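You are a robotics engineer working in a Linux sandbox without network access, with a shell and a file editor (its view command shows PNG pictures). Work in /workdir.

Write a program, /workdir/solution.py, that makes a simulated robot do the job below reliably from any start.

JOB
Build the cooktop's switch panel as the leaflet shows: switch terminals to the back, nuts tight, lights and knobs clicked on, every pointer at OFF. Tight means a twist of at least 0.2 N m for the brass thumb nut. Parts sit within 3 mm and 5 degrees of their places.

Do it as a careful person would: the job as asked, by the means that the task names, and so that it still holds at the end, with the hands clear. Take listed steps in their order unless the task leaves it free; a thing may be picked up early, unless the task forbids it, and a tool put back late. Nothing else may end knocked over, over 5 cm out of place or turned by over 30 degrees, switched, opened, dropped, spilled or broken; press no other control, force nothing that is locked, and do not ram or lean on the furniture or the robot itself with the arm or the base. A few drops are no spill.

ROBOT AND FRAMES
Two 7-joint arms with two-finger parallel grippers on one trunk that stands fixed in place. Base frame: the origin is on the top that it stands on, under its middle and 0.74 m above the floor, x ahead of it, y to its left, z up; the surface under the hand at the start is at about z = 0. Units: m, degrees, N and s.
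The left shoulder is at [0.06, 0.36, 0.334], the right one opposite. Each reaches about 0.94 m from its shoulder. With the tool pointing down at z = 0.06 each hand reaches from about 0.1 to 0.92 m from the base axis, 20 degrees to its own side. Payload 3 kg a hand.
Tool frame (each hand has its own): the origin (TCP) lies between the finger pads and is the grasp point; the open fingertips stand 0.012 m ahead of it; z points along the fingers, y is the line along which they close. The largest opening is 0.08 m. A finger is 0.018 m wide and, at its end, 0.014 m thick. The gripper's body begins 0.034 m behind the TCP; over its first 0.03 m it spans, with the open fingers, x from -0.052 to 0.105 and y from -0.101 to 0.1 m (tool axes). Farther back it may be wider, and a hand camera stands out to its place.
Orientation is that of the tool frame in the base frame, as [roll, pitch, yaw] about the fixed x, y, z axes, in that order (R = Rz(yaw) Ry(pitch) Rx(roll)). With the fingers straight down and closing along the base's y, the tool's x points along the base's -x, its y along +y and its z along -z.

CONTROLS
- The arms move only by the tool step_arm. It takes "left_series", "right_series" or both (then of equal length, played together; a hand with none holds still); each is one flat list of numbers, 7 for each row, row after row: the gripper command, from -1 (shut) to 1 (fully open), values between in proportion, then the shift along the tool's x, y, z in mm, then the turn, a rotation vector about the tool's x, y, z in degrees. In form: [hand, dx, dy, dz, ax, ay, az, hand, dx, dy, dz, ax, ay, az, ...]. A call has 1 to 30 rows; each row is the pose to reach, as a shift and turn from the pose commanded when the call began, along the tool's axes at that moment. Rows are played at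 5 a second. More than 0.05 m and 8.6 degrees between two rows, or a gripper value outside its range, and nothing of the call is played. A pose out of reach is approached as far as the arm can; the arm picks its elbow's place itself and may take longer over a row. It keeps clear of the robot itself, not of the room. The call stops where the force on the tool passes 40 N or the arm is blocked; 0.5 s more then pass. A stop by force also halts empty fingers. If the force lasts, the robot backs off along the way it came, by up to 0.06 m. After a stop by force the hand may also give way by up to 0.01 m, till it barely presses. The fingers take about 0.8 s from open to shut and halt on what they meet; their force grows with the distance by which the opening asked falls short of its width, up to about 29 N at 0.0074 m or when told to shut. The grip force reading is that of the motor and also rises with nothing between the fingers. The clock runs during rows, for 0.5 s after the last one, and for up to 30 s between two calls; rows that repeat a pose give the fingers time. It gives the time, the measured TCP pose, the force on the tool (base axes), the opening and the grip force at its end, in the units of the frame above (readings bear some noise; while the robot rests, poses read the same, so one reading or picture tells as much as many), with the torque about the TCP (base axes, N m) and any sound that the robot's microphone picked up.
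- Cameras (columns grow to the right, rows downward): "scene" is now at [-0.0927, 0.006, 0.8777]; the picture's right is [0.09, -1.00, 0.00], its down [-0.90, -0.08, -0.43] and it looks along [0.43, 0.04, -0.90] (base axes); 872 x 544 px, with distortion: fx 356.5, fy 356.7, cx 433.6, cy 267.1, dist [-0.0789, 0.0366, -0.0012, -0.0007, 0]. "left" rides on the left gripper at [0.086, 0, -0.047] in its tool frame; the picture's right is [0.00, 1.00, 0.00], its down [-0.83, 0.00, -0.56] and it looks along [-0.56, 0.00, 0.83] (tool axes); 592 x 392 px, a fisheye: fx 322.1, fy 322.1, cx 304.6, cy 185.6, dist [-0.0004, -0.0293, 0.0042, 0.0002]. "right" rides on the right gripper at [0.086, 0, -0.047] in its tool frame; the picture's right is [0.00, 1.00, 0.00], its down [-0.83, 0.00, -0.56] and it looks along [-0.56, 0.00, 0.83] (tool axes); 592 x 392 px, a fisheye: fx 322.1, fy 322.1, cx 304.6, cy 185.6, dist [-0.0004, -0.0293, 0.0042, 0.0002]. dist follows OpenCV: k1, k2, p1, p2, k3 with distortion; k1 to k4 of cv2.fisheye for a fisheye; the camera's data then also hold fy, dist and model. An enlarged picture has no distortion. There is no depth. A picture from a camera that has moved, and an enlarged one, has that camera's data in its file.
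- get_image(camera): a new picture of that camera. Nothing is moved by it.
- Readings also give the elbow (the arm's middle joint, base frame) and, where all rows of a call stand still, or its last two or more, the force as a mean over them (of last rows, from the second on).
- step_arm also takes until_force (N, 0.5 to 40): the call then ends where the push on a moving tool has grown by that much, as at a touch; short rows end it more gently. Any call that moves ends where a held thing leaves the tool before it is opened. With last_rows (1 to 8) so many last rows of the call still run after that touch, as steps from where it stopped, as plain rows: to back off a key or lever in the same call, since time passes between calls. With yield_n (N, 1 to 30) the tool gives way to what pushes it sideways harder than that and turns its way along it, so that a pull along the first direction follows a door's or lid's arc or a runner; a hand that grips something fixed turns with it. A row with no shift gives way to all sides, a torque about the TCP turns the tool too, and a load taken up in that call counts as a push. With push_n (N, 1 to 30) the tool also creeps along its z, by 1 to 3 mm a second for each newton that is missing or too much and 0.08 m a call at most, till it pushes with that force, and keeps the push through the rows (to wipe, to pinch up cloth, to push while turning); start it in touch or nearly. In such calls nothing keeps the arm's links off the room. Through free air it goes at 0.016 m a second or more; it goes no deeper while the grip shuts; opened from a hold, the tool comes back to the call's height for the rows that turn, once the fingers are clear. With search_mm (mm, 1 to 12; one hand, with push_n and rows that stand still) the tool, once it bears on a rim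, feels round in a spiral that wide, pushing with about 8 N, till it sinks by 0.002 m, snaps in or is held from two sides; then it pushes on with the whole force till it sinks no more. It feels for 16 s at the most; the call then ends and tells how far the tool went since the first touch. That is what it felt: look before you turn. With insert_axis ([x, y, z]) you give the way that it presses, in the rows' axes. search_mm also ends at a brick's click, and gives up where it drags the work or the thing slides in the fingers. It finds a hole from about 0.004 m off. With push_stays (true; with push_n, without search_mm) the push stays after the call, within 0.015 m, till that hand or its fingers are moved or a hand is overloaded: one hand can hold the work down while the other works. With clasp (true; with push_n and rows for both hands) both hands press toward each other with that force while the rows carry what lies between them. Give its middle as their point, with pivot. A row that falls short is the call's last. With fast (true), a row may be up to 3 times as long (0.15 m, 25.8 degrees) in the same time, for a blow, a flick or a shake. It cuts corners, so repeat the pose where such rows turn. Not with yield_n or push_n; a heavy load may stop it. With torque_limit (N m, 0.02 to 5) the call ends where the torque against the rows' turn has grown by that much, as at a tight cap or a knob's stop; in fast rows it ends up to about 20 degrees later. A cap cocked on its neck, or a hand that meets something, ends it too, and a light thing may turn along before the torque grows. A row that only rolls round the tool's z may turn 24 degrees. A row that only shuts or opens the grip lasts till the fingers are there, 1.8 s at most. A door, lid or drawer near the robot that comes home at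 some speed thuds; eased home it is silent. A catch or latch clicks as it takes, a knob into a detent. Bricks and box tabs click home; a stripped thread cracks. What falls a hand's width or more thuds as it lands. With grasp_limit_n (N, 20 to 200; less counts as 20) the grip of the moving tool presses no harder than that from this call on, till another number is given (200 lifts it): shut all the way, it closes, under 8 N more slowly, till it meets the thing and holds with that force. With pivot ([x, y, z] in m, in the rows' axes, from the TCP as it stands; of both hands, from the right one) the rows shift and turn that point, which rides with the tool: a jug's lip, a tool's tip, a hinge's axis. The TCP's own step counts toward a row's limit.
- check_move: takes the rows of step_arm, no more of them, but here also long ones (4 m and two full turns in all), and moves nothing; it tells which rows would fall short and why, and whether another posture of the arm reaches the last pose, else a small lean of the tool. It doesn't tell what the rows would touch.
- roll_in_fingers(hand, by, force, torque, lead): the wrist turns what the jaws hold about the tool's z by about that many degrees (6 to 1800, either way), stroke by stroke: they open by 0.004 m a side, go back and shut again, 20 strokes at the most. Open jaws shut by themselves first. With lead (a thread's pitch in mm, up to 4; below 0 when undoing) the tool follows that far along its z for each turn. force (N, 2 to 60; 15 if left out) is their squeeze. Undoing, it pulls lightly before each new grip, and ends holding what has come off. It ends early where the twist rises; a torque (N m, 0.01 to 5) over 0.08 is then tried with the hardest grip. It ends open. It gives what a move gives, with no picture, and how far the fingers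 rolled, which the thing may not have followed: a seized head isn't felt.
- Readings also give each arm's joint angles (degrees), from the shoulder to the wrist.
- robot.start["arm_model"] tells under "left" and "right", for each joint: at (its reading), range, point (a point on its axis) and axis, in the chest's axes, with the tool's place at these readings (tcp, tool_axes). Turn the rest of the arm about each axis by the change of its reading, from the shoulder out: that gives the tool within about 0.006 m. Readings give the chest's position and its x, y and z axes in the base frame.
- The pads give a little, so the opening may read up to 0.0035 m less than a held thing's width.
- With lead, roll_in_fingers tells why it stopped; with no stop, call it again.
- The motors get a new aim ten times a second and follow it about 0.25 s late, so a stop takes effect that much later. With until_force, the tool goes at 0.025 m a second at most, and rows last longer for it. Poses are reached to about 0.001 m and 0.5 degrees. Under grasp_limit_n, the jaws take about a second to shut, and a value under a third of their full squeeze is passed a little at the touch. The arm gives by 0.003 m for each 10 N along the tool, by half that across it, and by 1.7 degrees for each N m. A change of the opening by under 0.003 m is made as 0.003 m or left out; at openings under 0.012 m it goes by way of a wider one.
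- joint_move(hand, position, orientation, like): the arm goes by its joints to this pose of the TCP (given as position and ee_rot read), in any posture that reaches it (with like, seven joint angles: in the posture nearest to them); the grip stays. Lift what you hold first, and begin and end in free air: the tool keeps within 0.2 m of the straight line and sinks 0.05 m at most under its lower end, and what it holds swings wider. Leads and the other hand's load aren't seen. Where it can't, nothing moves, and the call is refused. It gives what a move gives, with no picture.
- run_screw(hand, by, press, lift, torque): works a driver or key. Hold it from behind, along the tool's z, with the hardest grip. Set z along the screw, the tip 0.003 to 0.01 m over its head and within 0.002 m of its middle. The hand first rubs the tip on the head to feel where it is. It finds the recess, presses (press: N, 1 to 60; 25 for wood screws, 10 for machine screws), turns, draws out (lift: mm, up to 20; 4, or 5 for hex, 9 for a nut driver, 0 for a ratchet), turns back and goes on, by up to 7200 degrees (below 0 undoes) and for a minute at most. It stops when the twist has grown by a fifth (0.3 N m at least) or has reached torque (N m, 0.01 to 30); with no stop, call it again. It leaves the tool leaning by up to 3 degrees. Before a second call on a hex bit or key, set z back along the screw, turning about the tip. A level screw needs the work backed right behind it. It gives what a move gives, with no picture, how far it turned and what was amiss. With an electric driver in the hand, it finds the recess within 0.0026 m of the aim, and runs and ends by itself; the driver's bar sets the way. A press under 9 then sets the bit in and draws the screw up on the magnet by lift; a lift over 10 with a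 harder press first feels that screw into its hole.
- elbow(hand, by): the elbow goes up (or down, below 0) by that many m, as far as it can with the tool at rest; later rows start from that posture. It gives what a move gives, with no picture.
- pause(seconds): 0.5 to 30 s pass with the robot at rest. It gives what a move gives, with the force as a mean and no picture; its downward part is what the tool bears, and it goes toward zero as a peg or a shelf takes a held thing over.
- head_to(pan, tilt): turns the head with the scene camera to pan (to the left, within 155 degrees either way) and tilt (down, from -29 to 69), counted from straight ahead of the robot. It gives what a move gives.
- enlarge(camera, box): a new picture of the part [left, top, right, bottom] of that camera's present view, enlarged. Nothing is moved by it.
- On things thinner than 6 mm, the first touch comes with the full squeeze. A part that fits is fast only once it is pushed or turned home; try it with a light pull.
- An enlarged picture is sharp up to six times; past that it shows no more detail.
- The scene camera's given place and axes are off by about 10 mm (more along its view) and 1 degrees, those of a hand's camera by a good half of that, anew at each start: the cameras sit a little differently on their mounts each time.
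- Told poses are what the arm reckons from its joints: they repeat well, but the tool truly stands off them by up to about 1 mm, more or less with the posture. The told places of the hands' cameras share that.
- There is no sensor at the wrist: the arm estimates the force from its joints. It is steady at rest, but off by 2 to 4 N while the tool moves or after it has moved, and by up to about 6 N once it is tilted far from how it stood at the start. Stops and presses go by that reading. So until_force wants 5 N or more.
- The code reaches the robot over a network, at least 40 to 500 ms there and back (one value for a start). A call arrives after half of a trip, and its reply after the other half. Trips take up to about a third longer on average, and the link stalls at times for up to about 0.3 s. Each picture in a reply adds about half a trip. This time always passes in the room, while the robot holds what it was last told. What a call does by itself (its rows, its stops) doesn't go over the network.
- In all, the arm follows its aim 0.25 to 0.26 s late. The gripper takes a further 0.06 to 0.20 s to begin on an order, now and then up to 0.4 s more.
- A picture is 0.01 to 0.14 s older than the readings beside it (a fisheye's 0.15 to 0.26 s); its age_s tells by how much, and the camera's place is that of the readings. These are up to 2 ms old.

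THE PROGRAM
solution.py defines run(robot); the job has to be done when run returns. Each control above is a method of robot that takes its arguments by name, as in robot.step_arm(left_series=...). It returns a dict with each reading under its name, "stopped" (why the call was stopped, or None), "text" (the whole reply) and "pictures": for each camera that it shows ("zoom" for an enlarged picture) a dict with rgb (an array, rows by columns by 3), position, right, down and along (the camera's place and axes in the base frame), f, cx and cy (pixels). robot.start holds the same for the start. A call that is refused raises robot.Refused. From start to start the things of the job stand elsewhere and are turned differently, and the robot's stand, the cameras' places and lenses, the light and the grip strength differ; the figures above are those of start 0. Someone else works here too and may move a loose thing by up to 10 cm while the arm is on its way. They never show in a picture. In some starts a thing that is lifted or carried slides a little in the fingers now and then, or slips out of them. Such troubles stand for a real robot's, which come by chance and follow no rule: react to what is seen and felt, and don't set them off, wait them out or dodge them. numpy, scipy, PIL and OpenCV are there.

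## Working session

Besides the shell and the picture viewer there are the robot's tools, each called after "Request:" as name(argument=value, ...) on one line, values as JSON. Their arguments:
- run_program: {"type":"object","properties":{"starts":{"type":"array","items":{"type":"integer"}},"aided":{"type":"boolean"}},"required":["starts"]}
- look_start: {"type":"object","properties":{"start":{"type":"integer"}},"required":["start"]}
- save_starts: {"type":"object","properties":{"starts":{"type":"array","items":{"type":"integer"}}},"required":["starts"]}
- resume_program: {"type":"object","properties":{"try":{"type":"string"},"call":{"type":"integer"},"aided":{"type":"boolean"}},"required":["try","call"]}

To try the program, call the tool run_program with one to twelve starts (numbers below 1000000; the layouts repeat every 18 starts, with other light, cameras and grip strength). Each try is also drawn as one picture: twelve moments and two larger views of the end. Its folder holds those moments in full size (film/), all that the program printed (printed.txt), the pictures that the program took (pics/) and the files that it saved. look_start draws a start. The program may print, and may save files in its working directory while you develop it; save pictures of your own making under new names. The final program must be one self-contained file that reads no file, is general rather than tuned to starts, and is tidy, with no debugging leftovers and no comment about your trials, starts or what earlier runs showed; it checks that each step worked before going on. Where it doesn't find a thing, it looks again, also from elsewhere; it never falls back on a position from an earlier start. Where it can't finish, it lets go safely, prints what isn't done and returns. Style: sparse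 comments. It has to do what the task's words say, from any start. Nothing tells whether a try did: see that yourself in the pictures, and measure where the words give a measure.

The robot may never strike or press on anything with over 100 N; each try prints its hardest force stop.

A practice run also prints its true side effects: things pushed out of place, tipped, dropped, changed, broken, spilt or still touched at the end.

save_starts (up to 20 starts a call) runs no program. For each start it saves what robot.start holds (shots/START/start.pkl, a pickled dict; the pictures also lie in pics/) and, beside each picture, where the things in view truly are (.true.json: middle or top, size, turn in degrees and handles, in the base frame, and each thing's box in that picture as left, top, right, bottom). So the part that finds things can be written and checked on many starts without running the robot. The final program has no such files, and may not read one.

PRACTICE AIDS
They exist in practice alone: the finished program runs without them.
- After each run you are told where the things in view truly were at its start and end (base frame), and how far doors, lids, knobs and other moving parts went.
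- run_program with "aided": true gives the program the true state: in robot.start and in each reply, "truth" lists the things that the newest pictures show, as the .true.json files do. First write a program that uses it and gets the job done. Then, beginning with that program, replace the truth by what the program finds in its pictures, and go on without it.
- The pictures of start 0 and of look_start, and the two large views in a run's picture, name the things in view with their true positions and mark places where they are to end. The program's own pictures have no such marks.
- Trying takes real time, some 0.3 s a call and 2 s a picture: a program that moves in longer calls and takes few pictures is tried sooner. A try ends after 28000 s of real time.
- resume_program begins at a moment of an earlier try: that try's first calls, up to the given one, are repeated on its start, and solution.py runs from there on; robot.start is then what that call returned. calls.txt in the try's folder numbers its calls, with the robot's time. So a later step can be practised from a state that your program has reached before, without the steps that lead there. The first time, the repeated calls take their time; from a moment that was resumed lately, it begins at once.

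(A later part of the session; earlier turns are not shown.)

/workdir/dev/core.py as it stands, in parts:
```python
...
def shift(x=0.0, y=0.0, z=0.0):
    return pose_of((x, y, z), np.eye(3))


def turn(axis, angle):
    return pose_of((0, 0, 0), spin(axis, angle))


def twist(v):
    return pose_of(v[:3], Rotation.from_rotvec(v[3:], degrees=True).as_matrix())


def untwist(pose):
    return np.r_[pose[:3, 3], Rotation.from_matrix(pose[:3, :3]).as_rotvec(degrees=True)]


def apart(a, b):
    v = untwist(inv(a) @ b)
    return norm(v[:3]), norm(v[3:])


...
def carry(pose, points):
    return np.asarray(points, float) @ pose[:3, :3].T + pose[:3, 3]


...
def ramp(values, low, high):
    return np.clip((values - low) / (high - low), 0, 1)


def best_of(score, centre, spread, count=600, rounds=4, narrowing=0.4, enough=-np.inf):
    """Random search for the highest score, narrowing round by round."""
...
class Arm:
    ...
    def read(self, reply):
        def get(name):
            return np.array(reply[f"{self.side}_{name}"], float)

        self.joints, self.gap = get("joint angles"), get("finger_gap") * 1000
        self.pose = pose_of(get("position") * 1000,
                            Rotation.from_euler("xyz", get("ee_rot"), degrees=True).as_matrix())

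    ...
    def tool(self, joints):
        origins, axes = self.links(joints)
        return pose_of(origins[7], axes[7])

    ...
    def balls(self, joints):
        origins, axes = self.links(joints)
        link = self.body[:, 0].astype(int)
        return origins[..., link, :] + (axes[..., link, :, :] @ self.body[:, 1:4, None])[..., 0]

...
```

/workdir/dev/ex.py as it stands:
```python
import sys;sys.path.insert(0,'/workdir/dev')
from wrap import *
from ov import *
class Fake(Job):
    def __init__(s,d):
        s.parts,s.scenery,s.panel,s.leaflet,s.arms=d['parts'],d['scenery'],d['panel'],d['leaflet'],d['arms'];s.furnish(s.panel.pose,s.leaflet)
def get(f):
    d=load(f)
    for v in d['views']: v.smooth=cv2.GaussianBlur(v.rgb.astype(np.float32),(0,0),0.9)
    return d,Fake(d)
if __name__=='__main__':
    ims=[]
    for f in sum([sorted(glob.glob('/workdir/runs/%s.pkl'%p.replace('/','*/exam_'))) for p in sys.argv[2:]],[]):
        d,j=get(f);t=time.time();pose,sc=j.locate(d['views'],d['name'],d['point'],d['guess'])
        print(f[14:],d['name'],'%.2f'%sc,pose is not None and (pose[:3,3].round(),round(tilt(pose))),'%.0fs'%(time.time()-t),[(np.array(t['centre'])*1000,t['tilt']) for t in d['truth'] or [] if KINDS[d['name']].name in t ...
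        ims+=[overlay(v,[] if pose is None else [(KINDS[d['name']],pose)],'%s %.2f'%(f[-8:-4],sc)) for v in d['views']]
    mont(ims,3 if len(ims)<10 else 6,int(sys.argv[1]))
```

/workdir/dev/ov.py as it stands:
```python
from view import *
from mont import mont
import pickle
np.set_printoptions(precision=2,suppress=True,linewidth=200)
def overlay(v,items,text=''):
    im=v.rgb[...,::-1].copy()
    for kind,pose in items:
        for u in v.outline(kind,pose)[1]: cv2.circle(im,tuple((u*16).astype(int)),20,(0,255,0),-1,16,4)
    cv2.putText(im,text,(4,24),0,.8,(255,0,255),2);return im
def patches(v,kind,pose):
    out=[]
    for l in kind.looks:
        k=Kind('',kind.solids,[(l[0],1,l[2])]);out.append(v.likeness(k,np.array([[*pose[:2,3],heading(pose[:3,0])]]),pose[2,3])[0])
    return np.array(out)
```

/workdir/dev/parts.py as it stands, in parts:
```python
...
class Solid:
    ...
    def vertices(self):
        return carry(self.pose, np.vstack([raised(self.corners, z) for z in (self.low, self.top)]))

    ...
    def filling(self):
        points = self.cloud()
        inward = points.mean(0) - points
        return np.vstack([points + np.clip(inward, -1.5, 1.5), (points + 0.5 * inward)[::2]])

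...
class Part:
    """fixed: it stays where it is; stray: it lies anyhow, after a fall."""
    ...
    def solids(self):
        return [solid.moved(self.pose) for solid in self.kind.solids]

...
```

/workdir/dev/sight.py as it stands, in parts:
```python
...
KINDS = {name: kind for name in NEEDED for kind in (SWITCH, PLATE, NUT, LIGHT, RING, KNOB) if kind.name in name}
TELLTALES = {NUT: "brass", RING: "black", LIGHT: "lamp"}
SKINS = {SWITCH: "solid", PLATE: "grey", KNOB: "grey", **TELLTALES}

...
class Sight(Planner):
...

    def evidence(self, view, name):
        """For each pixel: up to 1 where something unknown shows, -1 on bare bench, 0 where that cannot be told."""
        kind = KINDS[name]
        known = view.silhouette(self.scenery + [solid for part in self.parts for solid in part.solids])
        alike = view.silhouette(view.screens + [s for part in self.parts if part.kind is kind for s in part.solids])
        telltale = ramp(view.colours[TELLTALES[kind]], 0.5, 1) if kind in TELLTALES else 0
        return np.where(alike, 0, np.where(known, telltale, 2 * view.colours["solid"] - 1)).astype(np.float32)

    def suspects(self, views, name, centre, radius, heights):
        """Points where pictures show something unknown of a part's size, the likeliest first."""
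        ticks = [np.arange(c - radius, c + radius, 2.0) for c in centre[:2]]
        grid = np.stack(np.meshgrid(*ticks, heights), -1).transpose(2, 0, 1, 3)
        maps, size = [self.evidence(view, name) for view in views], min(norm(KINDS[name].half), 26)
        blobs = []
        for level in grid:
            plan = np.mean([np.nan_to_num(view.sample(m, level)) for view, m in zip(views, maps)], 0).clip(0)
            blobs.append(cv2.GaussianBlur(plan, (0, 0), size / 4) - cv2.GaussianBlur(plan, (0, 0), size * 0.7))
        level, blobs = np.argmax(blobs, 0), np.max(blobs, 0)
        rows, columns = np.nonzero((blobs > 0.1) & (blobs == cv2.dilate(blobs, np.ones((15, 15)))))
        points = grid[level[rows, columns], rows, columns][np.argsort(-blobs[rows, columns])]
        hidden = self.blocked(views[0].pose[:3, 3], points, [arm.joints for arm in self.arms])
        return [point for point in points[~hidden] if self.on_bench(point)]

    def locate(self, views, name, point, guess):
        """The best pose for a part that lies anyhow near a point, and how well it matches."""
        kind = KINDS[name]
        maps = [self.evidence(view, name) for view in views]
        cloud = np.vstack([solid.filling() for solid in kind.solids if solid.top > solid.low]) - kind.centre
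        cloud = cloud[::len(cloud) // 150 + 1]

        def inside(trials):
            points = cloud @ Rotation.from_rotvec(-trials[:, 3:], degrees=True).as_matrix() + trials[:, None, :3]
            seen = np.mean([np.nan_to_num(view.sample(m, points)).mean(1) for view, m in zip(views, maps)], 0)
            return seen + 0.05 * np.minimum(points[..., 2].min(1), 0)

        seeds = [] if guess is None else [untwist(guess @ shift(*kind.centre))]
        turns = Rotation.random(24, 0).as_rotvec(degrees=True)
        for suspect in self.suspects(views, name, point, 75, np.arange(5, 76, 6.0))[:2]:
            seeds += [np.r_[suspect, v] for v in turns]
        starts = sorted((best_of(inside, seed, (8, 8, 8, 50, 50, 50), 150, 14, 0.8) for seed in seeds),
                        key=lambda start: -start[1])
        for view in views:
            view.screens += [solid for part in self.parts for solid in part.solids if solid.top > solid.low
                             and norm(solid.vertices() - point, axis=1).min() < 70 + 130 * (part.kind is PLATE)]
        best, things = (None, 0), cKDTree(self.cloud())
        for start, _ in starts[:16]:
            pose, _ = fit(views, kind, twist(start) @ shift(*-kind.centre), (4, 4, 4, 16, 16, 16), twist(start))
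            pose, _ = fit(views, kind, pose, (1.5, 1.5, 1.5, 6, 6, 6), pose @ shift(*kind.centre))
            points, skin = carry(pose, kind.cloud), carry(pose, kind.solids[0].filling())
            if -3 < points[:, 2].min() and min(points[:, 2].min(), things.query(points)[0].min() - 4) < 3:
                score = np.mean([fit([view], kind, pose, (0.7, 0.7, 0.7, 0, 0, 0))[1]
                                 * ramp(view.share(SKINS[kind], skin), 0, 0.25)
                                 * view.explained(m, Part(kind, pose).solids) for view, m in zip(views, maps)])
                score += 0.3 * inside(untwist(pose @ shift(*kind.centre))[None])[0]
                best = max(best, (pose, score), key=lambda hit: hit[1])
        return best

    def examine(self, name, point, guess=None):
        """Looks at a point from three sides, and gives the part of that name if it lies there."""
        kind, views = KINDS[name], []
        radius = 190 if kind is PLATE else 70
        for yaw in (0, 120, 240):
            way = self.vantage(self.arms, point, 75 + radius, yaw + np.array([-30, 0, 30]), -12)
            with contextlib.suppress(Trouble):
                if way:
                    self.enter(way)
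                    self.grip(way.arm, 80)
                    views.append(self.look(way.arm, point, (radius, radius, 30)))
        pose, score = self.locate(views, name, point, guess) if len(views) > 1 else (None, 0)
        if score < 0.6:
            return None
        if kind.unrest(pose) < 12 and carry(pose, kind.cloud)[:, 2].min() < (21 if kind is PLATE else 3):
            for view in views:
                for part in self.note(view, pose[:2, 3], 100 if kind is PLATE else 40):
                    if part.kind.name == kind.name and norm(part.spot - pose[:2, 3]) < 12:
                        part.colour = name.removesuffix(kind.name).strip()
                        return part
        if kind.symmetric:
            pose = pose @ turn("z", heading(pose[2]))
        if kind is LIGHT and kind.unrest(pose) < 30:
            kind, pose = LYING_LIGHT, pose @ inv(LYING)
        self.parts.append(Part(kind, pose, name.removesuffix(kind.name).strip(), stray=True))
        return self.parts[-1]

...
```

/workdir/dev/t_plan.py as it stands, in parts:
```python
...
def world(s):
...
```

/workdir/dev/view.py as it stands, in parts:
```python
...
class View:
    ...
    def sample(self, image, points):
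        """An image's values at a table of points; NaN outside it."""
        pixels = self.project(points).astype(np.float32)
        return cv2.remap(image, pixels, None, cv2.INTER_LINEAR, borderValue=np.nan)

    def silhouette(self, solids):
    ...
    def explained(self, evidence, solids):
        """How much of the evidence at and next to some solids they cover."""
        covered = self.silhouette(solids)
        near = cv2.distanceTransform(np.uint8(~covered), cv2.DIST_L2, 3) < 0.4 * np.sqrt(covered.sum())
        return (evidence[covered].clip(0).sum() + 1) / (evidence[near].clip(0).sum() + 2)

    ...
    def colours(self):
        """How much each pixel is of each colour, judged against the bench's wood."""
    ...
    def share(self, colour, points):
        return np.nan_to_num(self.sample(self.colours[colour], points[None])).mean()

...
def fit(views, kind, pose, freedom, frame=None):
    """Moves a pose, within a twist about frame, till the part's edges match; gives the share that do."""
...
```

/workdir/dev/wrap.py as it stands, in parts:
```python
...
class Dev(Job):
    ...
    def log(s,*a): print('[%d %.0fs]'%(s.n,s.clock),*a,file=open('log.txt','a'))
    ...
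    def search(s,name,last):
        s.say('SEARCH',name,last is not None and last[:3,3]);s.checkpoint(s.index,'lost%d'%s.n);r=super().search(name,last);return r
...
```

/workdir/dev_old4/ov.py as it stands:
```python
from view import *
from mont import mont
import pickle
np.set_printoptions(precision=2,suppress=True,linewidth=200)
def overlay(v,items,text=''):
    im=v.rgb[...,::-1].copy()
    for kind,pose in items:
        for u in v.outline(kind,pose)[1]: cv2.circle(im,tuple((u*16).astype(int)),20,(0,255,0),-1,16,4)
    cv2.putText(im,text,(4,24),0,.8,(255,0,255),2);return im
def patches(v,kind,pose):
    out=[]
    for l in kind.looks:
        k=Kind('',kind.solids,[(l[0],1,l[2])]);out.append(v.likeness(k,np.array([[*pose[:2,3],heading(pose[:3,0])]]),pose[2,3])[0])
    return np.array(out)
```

View /workdir/pics/t.png

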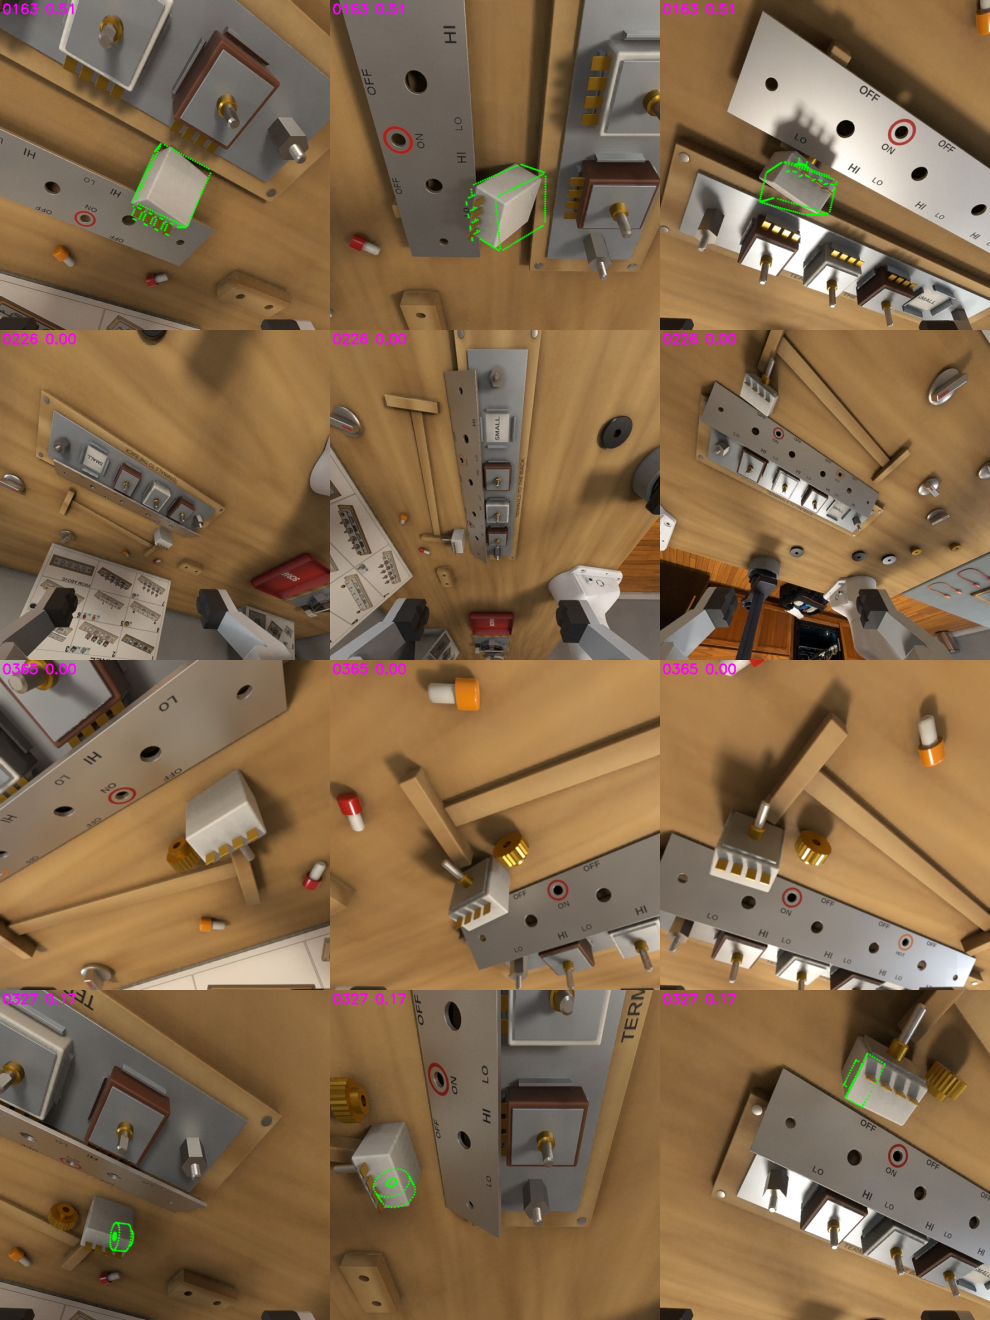

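```bash
cd /workdir; cat > /tmp/a.py <<'E'
import sys,re;sys.path.insert(0,'/workdir/dev')
from wrap import *
import t_plan
j=t_plan.world(8)
def terms(arm,q,oq):
    other=j.other(arm);q=np.array([q],float)
    at,link,radii,guard=arm.balls(q)[0],arm.body[:,0],arm.body[:,4],arm.body[:,5]
    def g(m,B,R,L=None,r=guard):
        D=norm(at[m][:,None]-B,axis=2)-r[m][:,None]-R;i,k=np.unravel_index(D.argmin(),D.shape)
        return '%.0f(l%d-%s)'%(D.min(),link[m][i],'' if L is None else int(L[k]))
    mv=link>=2
    return 'self',g(link>=5,at[link<=2],guard[link<=2],link[link<=2]),'other',g(mv,other.balls(np.array(oq,float)),guard,link),'pole',g(mv,POLE[:,1:4],POLE[:,4],r=radii),'trunk',g(mv,TRUNK[:,1:4],TRUNK[:,4])
seen=set()
for f in sorted(glob.glob('/workdir/runs/03[2-9]*/log.txt')):
    J={'l':STOWED,'r':STOWED};lines=open(f).read().split('\n');ok=[]
    for i,l in enumerate(lines):
        m=re.search(r'joint_move (\w) .*J\[(.*)\]',l)
        if m:
            J[m[1]]=np.array(m[2].split(),float);a=j.arms[m[1]=='r'];t=terms(a,J[m[1]],J['l' if m[1]=='r' else 'r']);ok.append((int(t[3].split('(')[0]),t[3],t[1],t[7]))
        m=re.search(r'REFUSED joint_move.*?\[(.*?)\] \[(.*?)\]',l)
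        if m:
            p,q=np.array(m[1].split(),float),np.array(m[2].split(),float)
            a=min(j.arms,key=lambda a:norm(a.tool(q)[:3,3]-p));s=a.side[0];o='l' if s=='r' else 'r'
            if abs(q-J[s]).max()<14 and (f,tuple(J[s])) not in seen:
                seen.add((f,tuple(J[s])));print(f[14:26],l[:10],s,q,*terms(a,q,J[o]),'| from',*terms(a,J[s],J[o])[1::2])
    print(f[14:26],'min ok other',sorted(ok)[:2],'self',min(ok,key=lambda o:int(o[2].split('(')[0]))[2],'trunk',min(ok,key=lambda o:int(o[3].split('(')[0]))[3]) if ok else 0
E
python /tmp/a.py | cut -c1-230 | head -50
```

```text
032_start1/l [68 149s]  l [ -95.   48.   99.  172.  -74.   50. -106.] self 27(l6-1) other 438(l7-0) pole 227(l7-) trunk 246(l2-) | from 79(l5-2) 480(l6-2) 269(l2-) 246(l2-)
032_start1/l [69 151s]  l [ -95.   39.  105.  164.  -72.   53. -106.] self 72(l6-1) other 474(l6-2) pole 269(l2-) trunk 246(l2-) | from 75(l5-2) 471(l6-2) 270(l2-) 247(l2-)
032_start1/l [147 277s] l [  29.  -74.  -76.  170.  -64.  109. -157.] self 39(l6-2) other 562(l2-2) pole 286(l2-) trunk 257(l2-) | from 49(l6-2) 562(l2-2) 286(l2-) 257(l2-)
032_start1/l [148 278s] l [  29.  -74.  -76.  170.  -64.  109. -157.] self 39(l6-2) other 562(l2-2) pole 286(l2-) trunk 257(l2-) | from 47(l6-2) 562(l2-2) 286(l2-) 257(l2-)
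032_start1/l [149 280s] l [  28.  -72.  -75.  170.  -64.  107. -158.] self 40(l6-2) other 562(l2-2) pole 286(l2-) trunk 257(l2-) | from 41(l6-2) 562(l2-2) 286(l2-) 257(l2-)
032_start1/l [610 1399s l [ -1.  14.  94. 136. -13.  60.  17.] self 132(l5-2) other 63(l6-2) pole 22(l7-) trunk -12(l7-) | from 134(l5-2) 54(l6-2) 23(l7-) -5(l7-)
032_start1/l [611 1402s l [ -1.  14.  94. 136. -13.  60.  17.] self 132(l5-2) other 63(l6-2) pole 22(l7-) trunk -12(l7-) | from 134(l5-2) 55(l6-2) 23(l7-) -8(l7-)
032_start1/l min ok other [(41, '41(l6-1)', '174(l5-2)', '105(l5-)'), (42, '42(l7-0)', '193(l5-2)', '122(l3-)')] self 20(l7-0) trunk -12(l5-)
032_start2/l [43 112s]  l [78. 58. -3. 39. -2. 75. 32.] self 205(l5-2) other 35(l7-2) pole 42(l4-) trunk 21(l4-) | from 207(l5-2) 119(l7-2) 94(l4-) 76(l4-)
032_start2/l [44 114s]  l [78. 58. -3. 39. -2. 75. 32.] self 205(l5-2) other 35(l7-2) pole 42(l4-) trunk 21(l4-) | from 206(l5-2) 76(l7-2) 70(l4-) 53(l4-)
032_start2/l [45 115s]  l [78. 58. -3. 39. -2. 75. 32.] self 205(l5-2) other 35(l7-2) pole 42(l4-) trunk 21(l4-) | from 206(l5-2) 61(l7-2) 63(l4-) 45(l4-)
032_start2/l [46 116s]  l [78. 58. -3. 39. -2. 75. 32.] self 205(l5-2) other 35(l7-2) pole 42(l4-) trunk 21(l4-) | from 206(l5-2) 42(l7-2) 53(l4-) 39(l4-)
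032_start2/l [47 119s]  l [75. 56.  0. 41. -6. 75. 32.] self 206(l5-2) other 52(l7-2) pole 55(l4-) trunk 39(l4-) | from 206(l5-2) 43(l7-2) 53(l4-) 39(l4-)
032_start2/l [106 239s] l [ 82.  52. -13.  75.  -3.  51.  69.] self 205(l5-2) other 33(l7-0) pole 41(l4-) trunk 41(l4-) | from 205(l5-2) 48(l7-0) 57(l4-) 60(l4-)
032_start2/l [107 241s] l [ 80.  51. -11.  76.  -3.  51.  66.] self 205(l5-2) other 39(l7-0) pole 49(l4-) trunk 50(l4-) | from 205(l5-2) 58(l7-0) 58(l4-) 60(l4-)
032_start2/l [108 243s] l [ 80.  51. -12.  75.  -4.  51.  67.] self 205(l5-2) other 51(l7-0) pole 50(l4-) trunk 51(l4-) | from 205(l5-2) 43(l7-0) 52(l4-) 53(l4-)
032_start2/l min ok other [(42, '42(l7-2)', '206(l5-2)', '39(l4-)'), (43, '43(l7-0)', '205(l5-2)', '53(l4-)')] self 16(l7-1) trunk 3(l7-)
032_start4/l [132 257s] l [  11.  -82. -107.  167.  -56.   94.   73.] self -1(l7-0) other 563(l2-2) pole 286(l2-) trunk 257(l2-) | from 16(l7-0) 563(l2-2) 286(l2-) 257(l2-)
032_start4/l [133 258s] l [  11.  -82. -107.  167.  -56.   94.   73.] self -1(l7-0) other 563(l2-2) pole 286(l2-) trunk 257(l2-) | from 6(l7-0) 563(l2-2) 286(l2-) 257(l2-)
032_start4/l [134 260s] l [  16.  -86. -108.  164.  -53.   96.   77.] self 8(l7-0) other 563(l2-2) pole 286(l2-) trunk 257(l2-) | from 36(l7-0) 563(l2-2) 286(l2-) 257(l2-)
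032_start4/l [135 262s] l [  16.  -86. -108.  164.  -53.   96.   77.] self 8(l7-0) other 563(l2-2) pole 286(l2-) trunk 257(l2-) | from 20(l7-0) 563(l2-2) 286(l2-) 257(l2-)
032_start4/l [136 263s] l [  16.  -86. -108.  164.  -53.   96.   77.] self 8(l7-0) other 563(l2-2) pole 286(l2-) trunk 257(l2-) | from 14(l7-0) 563(l2-2) 286(l2-) 257(l2-)
032_start4/l [137 265s] l [  17.  -80. -107.  166.  -51.   91.   74.] self 3(l7-0) other 563(l2-2) pole 286(l2-) trunk 257(l2-) | from 7(l7-0) 563(l2-2) 286(l2-) 257(l2-)
032_start4/l min ok other [(38, '38(l7-0)', '197(l5-2)', '127(l3-)'), (38, '38(l7-2)', '208(l5-2)', '102(l3-)')] self 6(l7-0) trunk 53(l5-)
032_start6/l [360 845s] l [  85.   13.    3.  142.   -2.   25. -151.] self 121(l5-2) other 56(l7-0) pole 29(l6-) trunk -21(l6-) | from 129(l5-2) 58(l7-0) 82(l6-) 32(l6-)
032_start6/l [361 846s] l [  85.   13.    3.  142.   -2.   25. -151.] self 121(l5-2) other 56(l7-0) pole 29(l6-) trunk -21(l6-) | from 125(l5-2) 62(l7-0) 59(l6-) 8(l6-)
032_start6/l [362 847s] l [  79.   14.    6.  141.   -4.   25. -152.] self 123(l5-2) other 61(l7-0) pole 50(l6-) trunk 0(l6-) | from 125(l5-2) 57(l7-0) 52(l6-) 2(l6-)
032_start6/l [387 893s] l [  79.   12.    6.  143.   -3.   25. -139.] self 119(l5-2) other 67(l7-0) pole 47(l6-) trunk -4(l6-) | from 117(l5-2) 64(l7-0) 47(l7-) 7(l6-)
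032_start6/l [388 894s] l [  77.   12.    7.  143.   -4.   25. -133.] self 119(l5-2) other 62(l7-0) pole 54(l6-) trunk 2(l6-) | from 119(l5-2) 60(l7-0) 54(l7-) 2(l6-)
032_start6/l [389 895s] l [  77.   12.    8.  143.   -4.   25. -135.] self 119(l5-2) other 64(l7-0) pole 47(l6-) trunk -4(l6-) | from 119(l5-2) 62(l7-0) 54(l6-) 2(l6-)
032_start6/l [390 910s] l [ 85.  13.   3. 142.  -2.  25.  59.] self 121(l5-2) other 49(l7-0) pole 29(l7-) trunk -21(l6-) | from 125(l5-2) 47(l7-0) 53(l7-) 0(l6-)
032_start6/l [391 911s] l [ 82.  11.   4. 141.   1.  29.  62.] self 123(l5-2) other 45(l7-0) pole 45(l7-) trunk -9(l6-) | from 125(l5-2) 43(l7-0) 48(l7-) -6(l6-)
032_start6/l [392 912s] l [ 82.  11.   4. 141.   1.  29.  62.] self 123(l5-2) other 45(l7-0) pole 45(l7-) trunk -9(l6-) | from 123(l5-2) 48(l7-0) 41(l7-) -9(l6-)
032_start6/l [417 953s] l [  80.   13.    5.  142.   -3.   25. -142.] self 121(l5-2) other 64(l7-0) pole 48(l6-) trunk -2(l6-) | from 121(l5-2) 57(l7-0) 55(l6-) 4(l6-)
032_start6/l [418 954s] l [  78.   13.    6.  142.   -4.   25. -138.] self 121(l5-2) other 61(l7-0) pole 55(l6-) trunk 4(l6-) | from 121(l5-2) 60(l7-0) 55(l6-) 4(l6-)
032_start6/l [421 967s] l [ 83.  11.   2. 141.  -3.  26.  32.] self 123(l5-2) other 61(l7-0) pole 43(l7-) trunk -3(l6-) | from 123(l5-2) 70(l7-0) 48(l7-) -3(l6-)
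032_start6/l [422 968s] l [ 83.  11.   2. 141.  -3.  26.  32.] self 123(l5-2) other 61(l7-0) pole 43(l7-) trunk -3(l6-) | from 123(l5-2) 67(l7-0) 38(l7-) -9(l6-)
032_start6/l [461 1035s l [  86.   13.    2.  142.   -1.   25. -151.] self 121(l5-2) other 57(l7-0) pole 29(l6-) trunk -21(l6-) | from 125(l5-2) 58(l7-0) 73(l6-) 19(l6-)
032_start6/l [462 1036s l [  82.   13.    3.  141.   -1.   26. -149.] self 123(l5-2) other 65(l7-0) pole 50(l6-) trunk -1(l6-) | from 123(l5-2) 63(l7-0) 57(l6-) 5(l6-)
032_start6/l [463 1037s l [  82.   13.    3.  141.   -1.   26. -149.] self 123(l5-2) other 65(l7-0) pole 50(l6-) trunk -1(l6-) | from 123(l5-2) 65(l7-0) 51(l6-) -1(l6-)
032_start6/l [464 1039s l [  81.   13.    5.  141.   -2.   26. -156.] self 123(l5-2) other 55(l7-0) pole 44(l6-) trunk -7(l6-) | from 123(l5-2) 63(l7-0) 51(l6-) -1(l6-)
032_start6/l min ok other [(26, '26(l7-0)', '150(l5-2)', '36(l5-)'), (43, '43(l7-0)', '125(l5-2)', '-6(l6-)')] self 26(l6-1) trunk -14(l5-)
035_start0/l min ok other [(392, '392(l3-4)', '140(l5-2)', '192(l2-)'), (392, '392(l4-3)', '140(l5-2)', '242(l2-)')] self 140(l5-2) trunk 192(l2-)
035_start1/l min ok other [(392, '392(l3-4)', '140(l5-2)', '192(l2-)'), (392, '392(l4-3)', '140(l5-2)', '242(l2-)')] self 140(l5-2) trunk 192(l2-)
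036_start0/l min ok other [(116, '116(l6-1)', '143(l5-2)', '82(l5-)'), (174, '174(l6-1)', '142(l5-2)', '126(l5-)')] self 53(l5-2) trunk 77(l5-)
037_start0/l min ok other [(18, '18(l5-1)', '206(l5-2)', '166(l5-)'), (33, '33(l7-2)', '189(l5-2)', '135(l5-)')] self 53(l5-2) trunk 40(l3-)
037_start1/l [240 501s] l [   4.   22. -110.  160. -162.  -31.  -94.] self 18(l6-2) other 544(l3-3) pole 286(l2-) trunk 257(l2-) | from 54(l6-2) 551(l2-3) 286(l2-) 257(l2-)
037_start1/l [241 503s] l [   4.   22. -110.  160. -162.  -31.  -94.] self 18(l6-2) other 544(l3-3) pole 286(l2-) trunk 257(l2-) | from 35(l6-2) 548(l2-3) 286(l2-) 257(l2-)
037_start1/l [242 505s] l [   2.   23. -111.  158. -159.  -29.  -96.] self 30(l6-2) other 547(l2-3) pole 286(l2-) trunk 257(l2-) | from 30(l6-2) 548(l2-3) 286(l2-) 257(l2-)
037_start1/l min ok other [(41, '41(l7-0)', '196(l5-2)', '108(l4-)'), (46, '46(l7-1)', '152(l5-2)', '31(l6-)')] self 20(l7-0) trunk 17(l5-)
```

```bash
cd /workdir; sed -i "s/runs\/03\[2-9\]\*/runs\/038*/" /tmp/a.py; python /tmp/a.py | cut -c1-200 | awk 'NR%2==1' | head -14; grep -n "joint_move\|PICK\|RECOVER" runs/038_start12/log.txt | grep -v REFUSED | tail -14 | sed -E 's/F \[.*Tz \S+//; s/  */ /g' | cut -c1-140; grep REFUSED runs/038_start12/log.txt | tail -3 | sed -E 's/  */ /g' | cut -c70-250
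```

```text
038_start12/ [544 1228s l [   4.  -44.  -48.  171.  -83.   46. -124.] self 49(l5-2) other 563(l2-3) pole 281(l2-) trunk 257(l2-) | from 50(l5-2) 553(l2-3) 272(l2-) 256(l2-)
038_start12/ [576 1313s l [-37. -55. -52. 170. -43.  88.  32.] self 6(l7-2) other 461(l3-3) pole 174(l3-) trunk 186(l3-) | from 15(l7-2) 460(l3-3) 179(l3-) 198(l3-)
038_start12/ [682 1664s l [   2.  -46.  -47.  171.  -90.   46. -108.] self 49(l5-2) other 561(l2-3) pole 279(l2-) trunk 257(l2-) | from 53(l5-2) 548(l2-3) 266(l3-) 253(l2-)
038_start12/ [715 1751s l [-38. -55. -51. 170. -43.  88.  32.] self 6(l7-2) other 458(l3-3) pole 172(l3-) trunk 184(l3-) | from 15(l7-2) 460(l3-3) 179(l3-) 198(l3-)
038_start12/ [770 1878s l [-19. -41.  75. 164. -93.   8.   4.] self 68(l6-1) other 296(l5-3) pole 77(l4-) trunk 73(l6-) | from 91(l5-2) 313(l6-2) 93(l4-) 166(l6-)
038_start12/ [772 1881s l [-19. -41.  75. 164. -93.   8.   4.] self 68(l6-1) other 296(l5-3) pole 77(l4-) trunk 73(l6-) | from 77(l5-2) 305(l6-2) 89(l4-) 90(l6-)
038_start12/ [792 1911s l [-52.  48.  94. 164. -66.  71.  18.] self 69(l6-1) other 300(l6-2) pole 104(l7-) trunk 137(l6-) | from 79(l5-2) 290(l6-2) 108(l7-) 147(l6-)
038_start12/ [810 1931s l [106. -52. -67. 170. -69.  73.  18.] self 44(l6-2) other 341(l6-2) pole 153(l7-) trunk 154(l6-) | from 51(l5-2) 354(l6-2) 187(l7-) 173(l6-)
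038_start12/ [812 1934s l [108. -51. -70. 170. -69.  70.  18.] self 42(l6-2) other 340(l6-2) pole 142(l7-) trunk 152(l6-) | from 44(l6-2) 340(l6-2) 149(l7-) 150(l6-)
038_start12/ [818 1938s l [108. -40. -66. 172. -61.  59.  13.] self 34(l6-2) other 327(l6-2) pole 118(l7-) trunk 128(l6-) | from 36(l6-2) 333(l6-2) 127(l7-) 137(l6-)
038_start12/ [824 1944s l [111. -50. -71. 171. -66.  68.  16.] self 36(l6-2) other 331(l6-2) pole 124(l7-) trunk 137(l6-) | from 35(l6-2) 333(l6-2) 126(l7-) 137(l6-)
038_start12/ min ok other [(25, '25(l7-0)', '182(l5-2)', '144(l5-)'), (31, '31(l5-1)', '208(l5-2)', '112(l3-)')] self 5(l7-1) trunk 19(l3-)
038_start8/l [21 24s] R l [ 75.  43. -10.  89.  22.  47.  99.] self 197(l5-2) other 83(l6-2) pole 80(l4-) trunk 101(l4-) | from 196(l5-2) 94(l7-2) 96(l4-) 123(l4-)
038_start8/l [22 26s] R r [-63. -12. -12. 108.  -0.  72.   0.] self 177(l5-2) other 75(l2-6) pole 251(l3-) trunk 239(l2-) | from 177(l5-2) 79(l2-6) 250(l3-) 247(l2-)
1129:[812 1934s] ## RECOVER joint_move was refused: it found no way there; nothing moved
1137:[817 1937s] joint_move l [243.4 174.7 140.8] gap 23.8 J[101. -38. -60. 172. -60. 58. 12.]
1139:[818 1938s] joint_move l [234.7 172.3 135.3] gap 23.8 J[104. -39. -63. 172. -60. 59. 13.]
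1144:[819 1940s] joint_move l [229. 170.3 132.6] gap 23.8 J[106. -40. -64. 172. -60. 59. 13.]
1146:[819 1940s] ## RECOVER joint_move was refused: it found no way there; nothing moved
1155:[824 1944s] joint_move l [227.4 170.8 135.4] gap 23.8 J[105. -41. -64. 172. -60. 60. 12.]
1160:[825 1945s] joint_move l [226.8 171.1 138.3] gap 23.8 J[105. -42. -63. 172. -60. 60. 11.]
1193: reply = self.call("joint_move", hand=arm.side, position=(pose[:3, 3] / 1000).tolist(),
1200:core.Refusal: joint_move was refused: it found no way there; nothing moved
1222:[825 1945s] ## RECOVER None
1228:[830 1950s] joint_move l [228.7 105.5 109.3] gap 23.8 J[ 35. -7. 25. 165. -8. 35. -23.]
1233:[836 1961s] joint_move l [360.5 247.9 339.2] gap 32.8 J[ 12. -34. 13. 148. -4. 77. -12.]
1234:[837 1963s] joint_move l [200.6 384.5 546.2] gap 32.8 J[-10. -62. -0. 132. 0. 120. 0.]
1235:[838 1966s] joint_move r [ 200.8 -384.4 545.5] gap 32.8 J[-10. -62. 0. 132. -0. 120. 0.]
thing moved [218.45 170.26 134.48] [115. -61. -77. 171. -71. 78. 18.] [array([227.4, 170.8, 135.4]), array([ 198.3, -876.4, 518.2])]
thing moved [224.8 170.8 138.79] [110. -51. -70. 171. -65. 69. 15.] [array([227.4, 170.8, 135.4]), array([ 198.3, -876.4, 518.2])]
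thing moved [224.8 170.8 138.79] [110. -51. -70. 171. -65. 69. 15.] [array([226.8, 171.1, 138.3]), array([ 198.3, -876.5, 518.2])]
```

```bash
cd /workdir; python - <<'E'
s=open('dev/sight.py').read()
a=s.index('    def evidence(');b=s.index('    def suspects(')
s=s[:a]+'''    def evidence(self, view, name):
        """For each pixel: up to 1 where something unknown shows, -1 on bare bench, 0 where that cannot be told."""
        kind, wood = KINDS[name], view.colours["wood"]
        known = view.silhouette(self.scenery + [solid for part in self.parts for solid in part.solids])
        alike = view.silhouette(view.screens + [s for part in self.parts if part.kind is kind for s in part.solids])
        telltale = ramp(view.colours[TELLTALES[kind]], 0.4, 0.9) if kind in TELLTALES else 0
        odd = np.maximum(telltale, 0.4 if kind in TELLTALES else 1)
        return np.where(alike, 0, np.where(known, telltale - 0.5 * wood, odd * (1 - wood) - wood)).astype(np.float32)

'''+s[b:]
a=s.index('    def locate(');b=s.index('    def examine(')
s=s[:a]+'''    def locate(self, views, name, point, guess):
        """The best pose for a part that lies anyhow near a point, and how well it matches."""
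        kind, things = KINDS[name], cKDTree(self.cloud())
        maps = [self.evidence(view, name) for view in views]
        cloud = np.vstack([solid.filling() for solid in kind.solids if solid.top > solid.low]) - kind.centre
        cloud = cloud[::len(cloud) // 150 + 1]
        swing = np.minimum(1000 / np.ptp(cloud, axis=0)[[1, 0, 1]], 16)

        def inside(trials):
            points = cloud @ Rotation.from_rotvec(-trials[:, 3:], degrees=True).as_matrix() + trials[:, None, :3]
            seen = np.mean([np.nan_to_num(view.sample(m, points)).mean(1) for view, m in zip(views, maps)], 0)
            return seen + 0.05 * np.minimum(points[..., 2].min(1), 0)

        def refined(middle):
            pose = middle @ shift(*-kind.centre)
            for scale in (1, 0.4):
                pose, support = fit(views, kind, pose, scale * np.r_[4, 4, 4, swing], pose @ shift(*kind.centre))
            middle = pose @ shift(*kind.centre)
            return support + 0.3 * inside(untwist(middle)[None])[0], middle

        def judged(middle):
            part = Part(kind, middle @ shift(*-kind.centre))
            lowest, skin = part.cloud[:, 2].min(), carry(part.pose, kind.solids[0].filling())
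            if lowest < -3 or min(lowest, things.query(part.cloud)[0].min() - 4) > 3:
                return part.pose, 0
            score = np.mean([fit([view], kind, part.pose, (0.7, 0.7, 0.7, 0, 0, 0))[1] * view.explained(m, part.solids)
                             * ramp(view.share(SKINS[kind], skin), 0, 0.25) for view, m in zip(views, maps)])
            return part.pose, score + 0.3 * inside(untwist(middle)[None])[0]

        turns = Rotation.random(24, 0).as_rotvec(degrees=True)
        seeds = [best_of(inside, np.r_[suspect, v], (8, 8, 8, 50, 50, 50), 150, 14, 0.8) for v in turns
                 for suspect in self.suspects(views, name, point, 80, np.arange(5, 76, 6.0))[:2]]
        starts = [twist(seed) for seed, _ in sorted(seeds, key=lambda seed: -seed[1])[:14]]
        if guess is not None:
            middle = guess @ shift(*kind.centre)
            starts += [middle] + [shift(*self.random.normal(0, 10, 2), -self.random.uniform(0, middle[2, 3])) @ middle
                                  @ twist(np.r_[0, 0, 0, self.random.normal(0, swing)]) for _ in range(8)]
        for view in views:
            view.screens += [solid for part in self.parts for solid in part.solids if solid.top > solid.low
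                             and norm(solid.vertices() - point, axis=1).min() < 70 + 130 * (part.kind is PLATE)]
        best, found = (None, 0), []
        for _ in range(7):
            found = sorted(found + [refined(start) for start in starts], key=lambda hit: -hit[0])
            found = [hit for i, hit in enumerate(found)
                     if all(max(apart(hit[1], other[1]) / np.array([2, 8])) > 1 for other in found[:i])][:4]
            best = max([best] + [judged(middle) for _, middle in found], key=lambda hit: hit[1])
            if best[1] > SURE or not found:
                break
            flips = [np.eye(4)] * 2 + [turn(axis, angle) for axis, angle in (("z", 90), ("z", 180), ("x", 180))]
            starts = [middle @ twist(self.random.normal(0, np.r_[4, 4, 4, 0.8 * swing])) @ flip
                      for _, middle in found[:3] for flip in flips]
        return best

'''+s[b:]
s=s.replace('''SKINS = {''','''SURE, LIKELY = 0.9, 0.6  # scores of a part that is located in several views
SKINS = {''').replace('if score < 0.6:','if score < LIKELY:')
s=s.replace('''        turns = Rotation.random(24, 0).as_rotvec(degrees=True)
        seeds = [best_of(inside, np.r_[suspect, v], (8, 8, 8, 50, 50, 50), 150, 14, 0.8) for v in turns
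                 for suspect in self.suspects(views, name, point, 80, np.arange(5, 76, 6.0))[:2]]
''','''        seeds = [best_of(inside, np.r_[suspect, v], (8, 8, 8, 50, 50, 50), 150, 14, 0.8)
                 for suspect in self.suspects(views, name, point, 80, np.arange(5, 76, 6.0))[:2]
                 for v in Rotation.random(24, 0).as_rotvec(degrees=True)]
''')
open('dev/sight.py','w').write(s)
E
sed -i "s/;s.furnish(s.panel.pose,s.leaflet)/&;s.random=np.random.default_rng(0)/" dev/ex.py; python dev/ex.py 220 038_start12/0074 038_start12/0163 038_start12/0171 038_start12/0226 038_start12/0365 038_start12/0335 038_start12/0245 038_start12/0400 | cut -c1-150
```

```text
038_start12/exam_0074.pkl brown switch 0.85 (array([385., 286.,   0.]), 0) 53s [(array([390., 286.,  26.]), 0)]
038_start12/exam_0163.pkl white switch 0.92 (array([367., 147.,  32.]), 125) 16s [(array([389., 142.,  21.]), 126), (array([308., 135.,  41.]), 0), (a
038_start12/exam_0171.pkl white switch 0.90 (array([366., 147.,  32.]), 125) 29s [(array([389., 142.,  21.]), 126), (array([308., 135.,  41.]), 0), (a
038_start12/exam_0226.pkl plate 0.00 False 55s [(array([351.,  47.,  20.]), 40)]
038_start12/exam_0365.pkl nut 0.90 (array([412., 124.,  13.]), 91) 5s [(array([420., 124.,  13.]), 90)]
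038_start12/exam_0335.pkl nut 0.91 (array([413., 124.,  13.]), 92) 11s [(array([420., 124.,  13.]), 90)]
038_start12/exam_0245.pkl plate 0.00 False 0s []
038_start12/exam_0400.pkl nut 0.90 (array([412., 124.,  13.]), 91) 5s [(array([420., 124.,  13.]), 90)]
```

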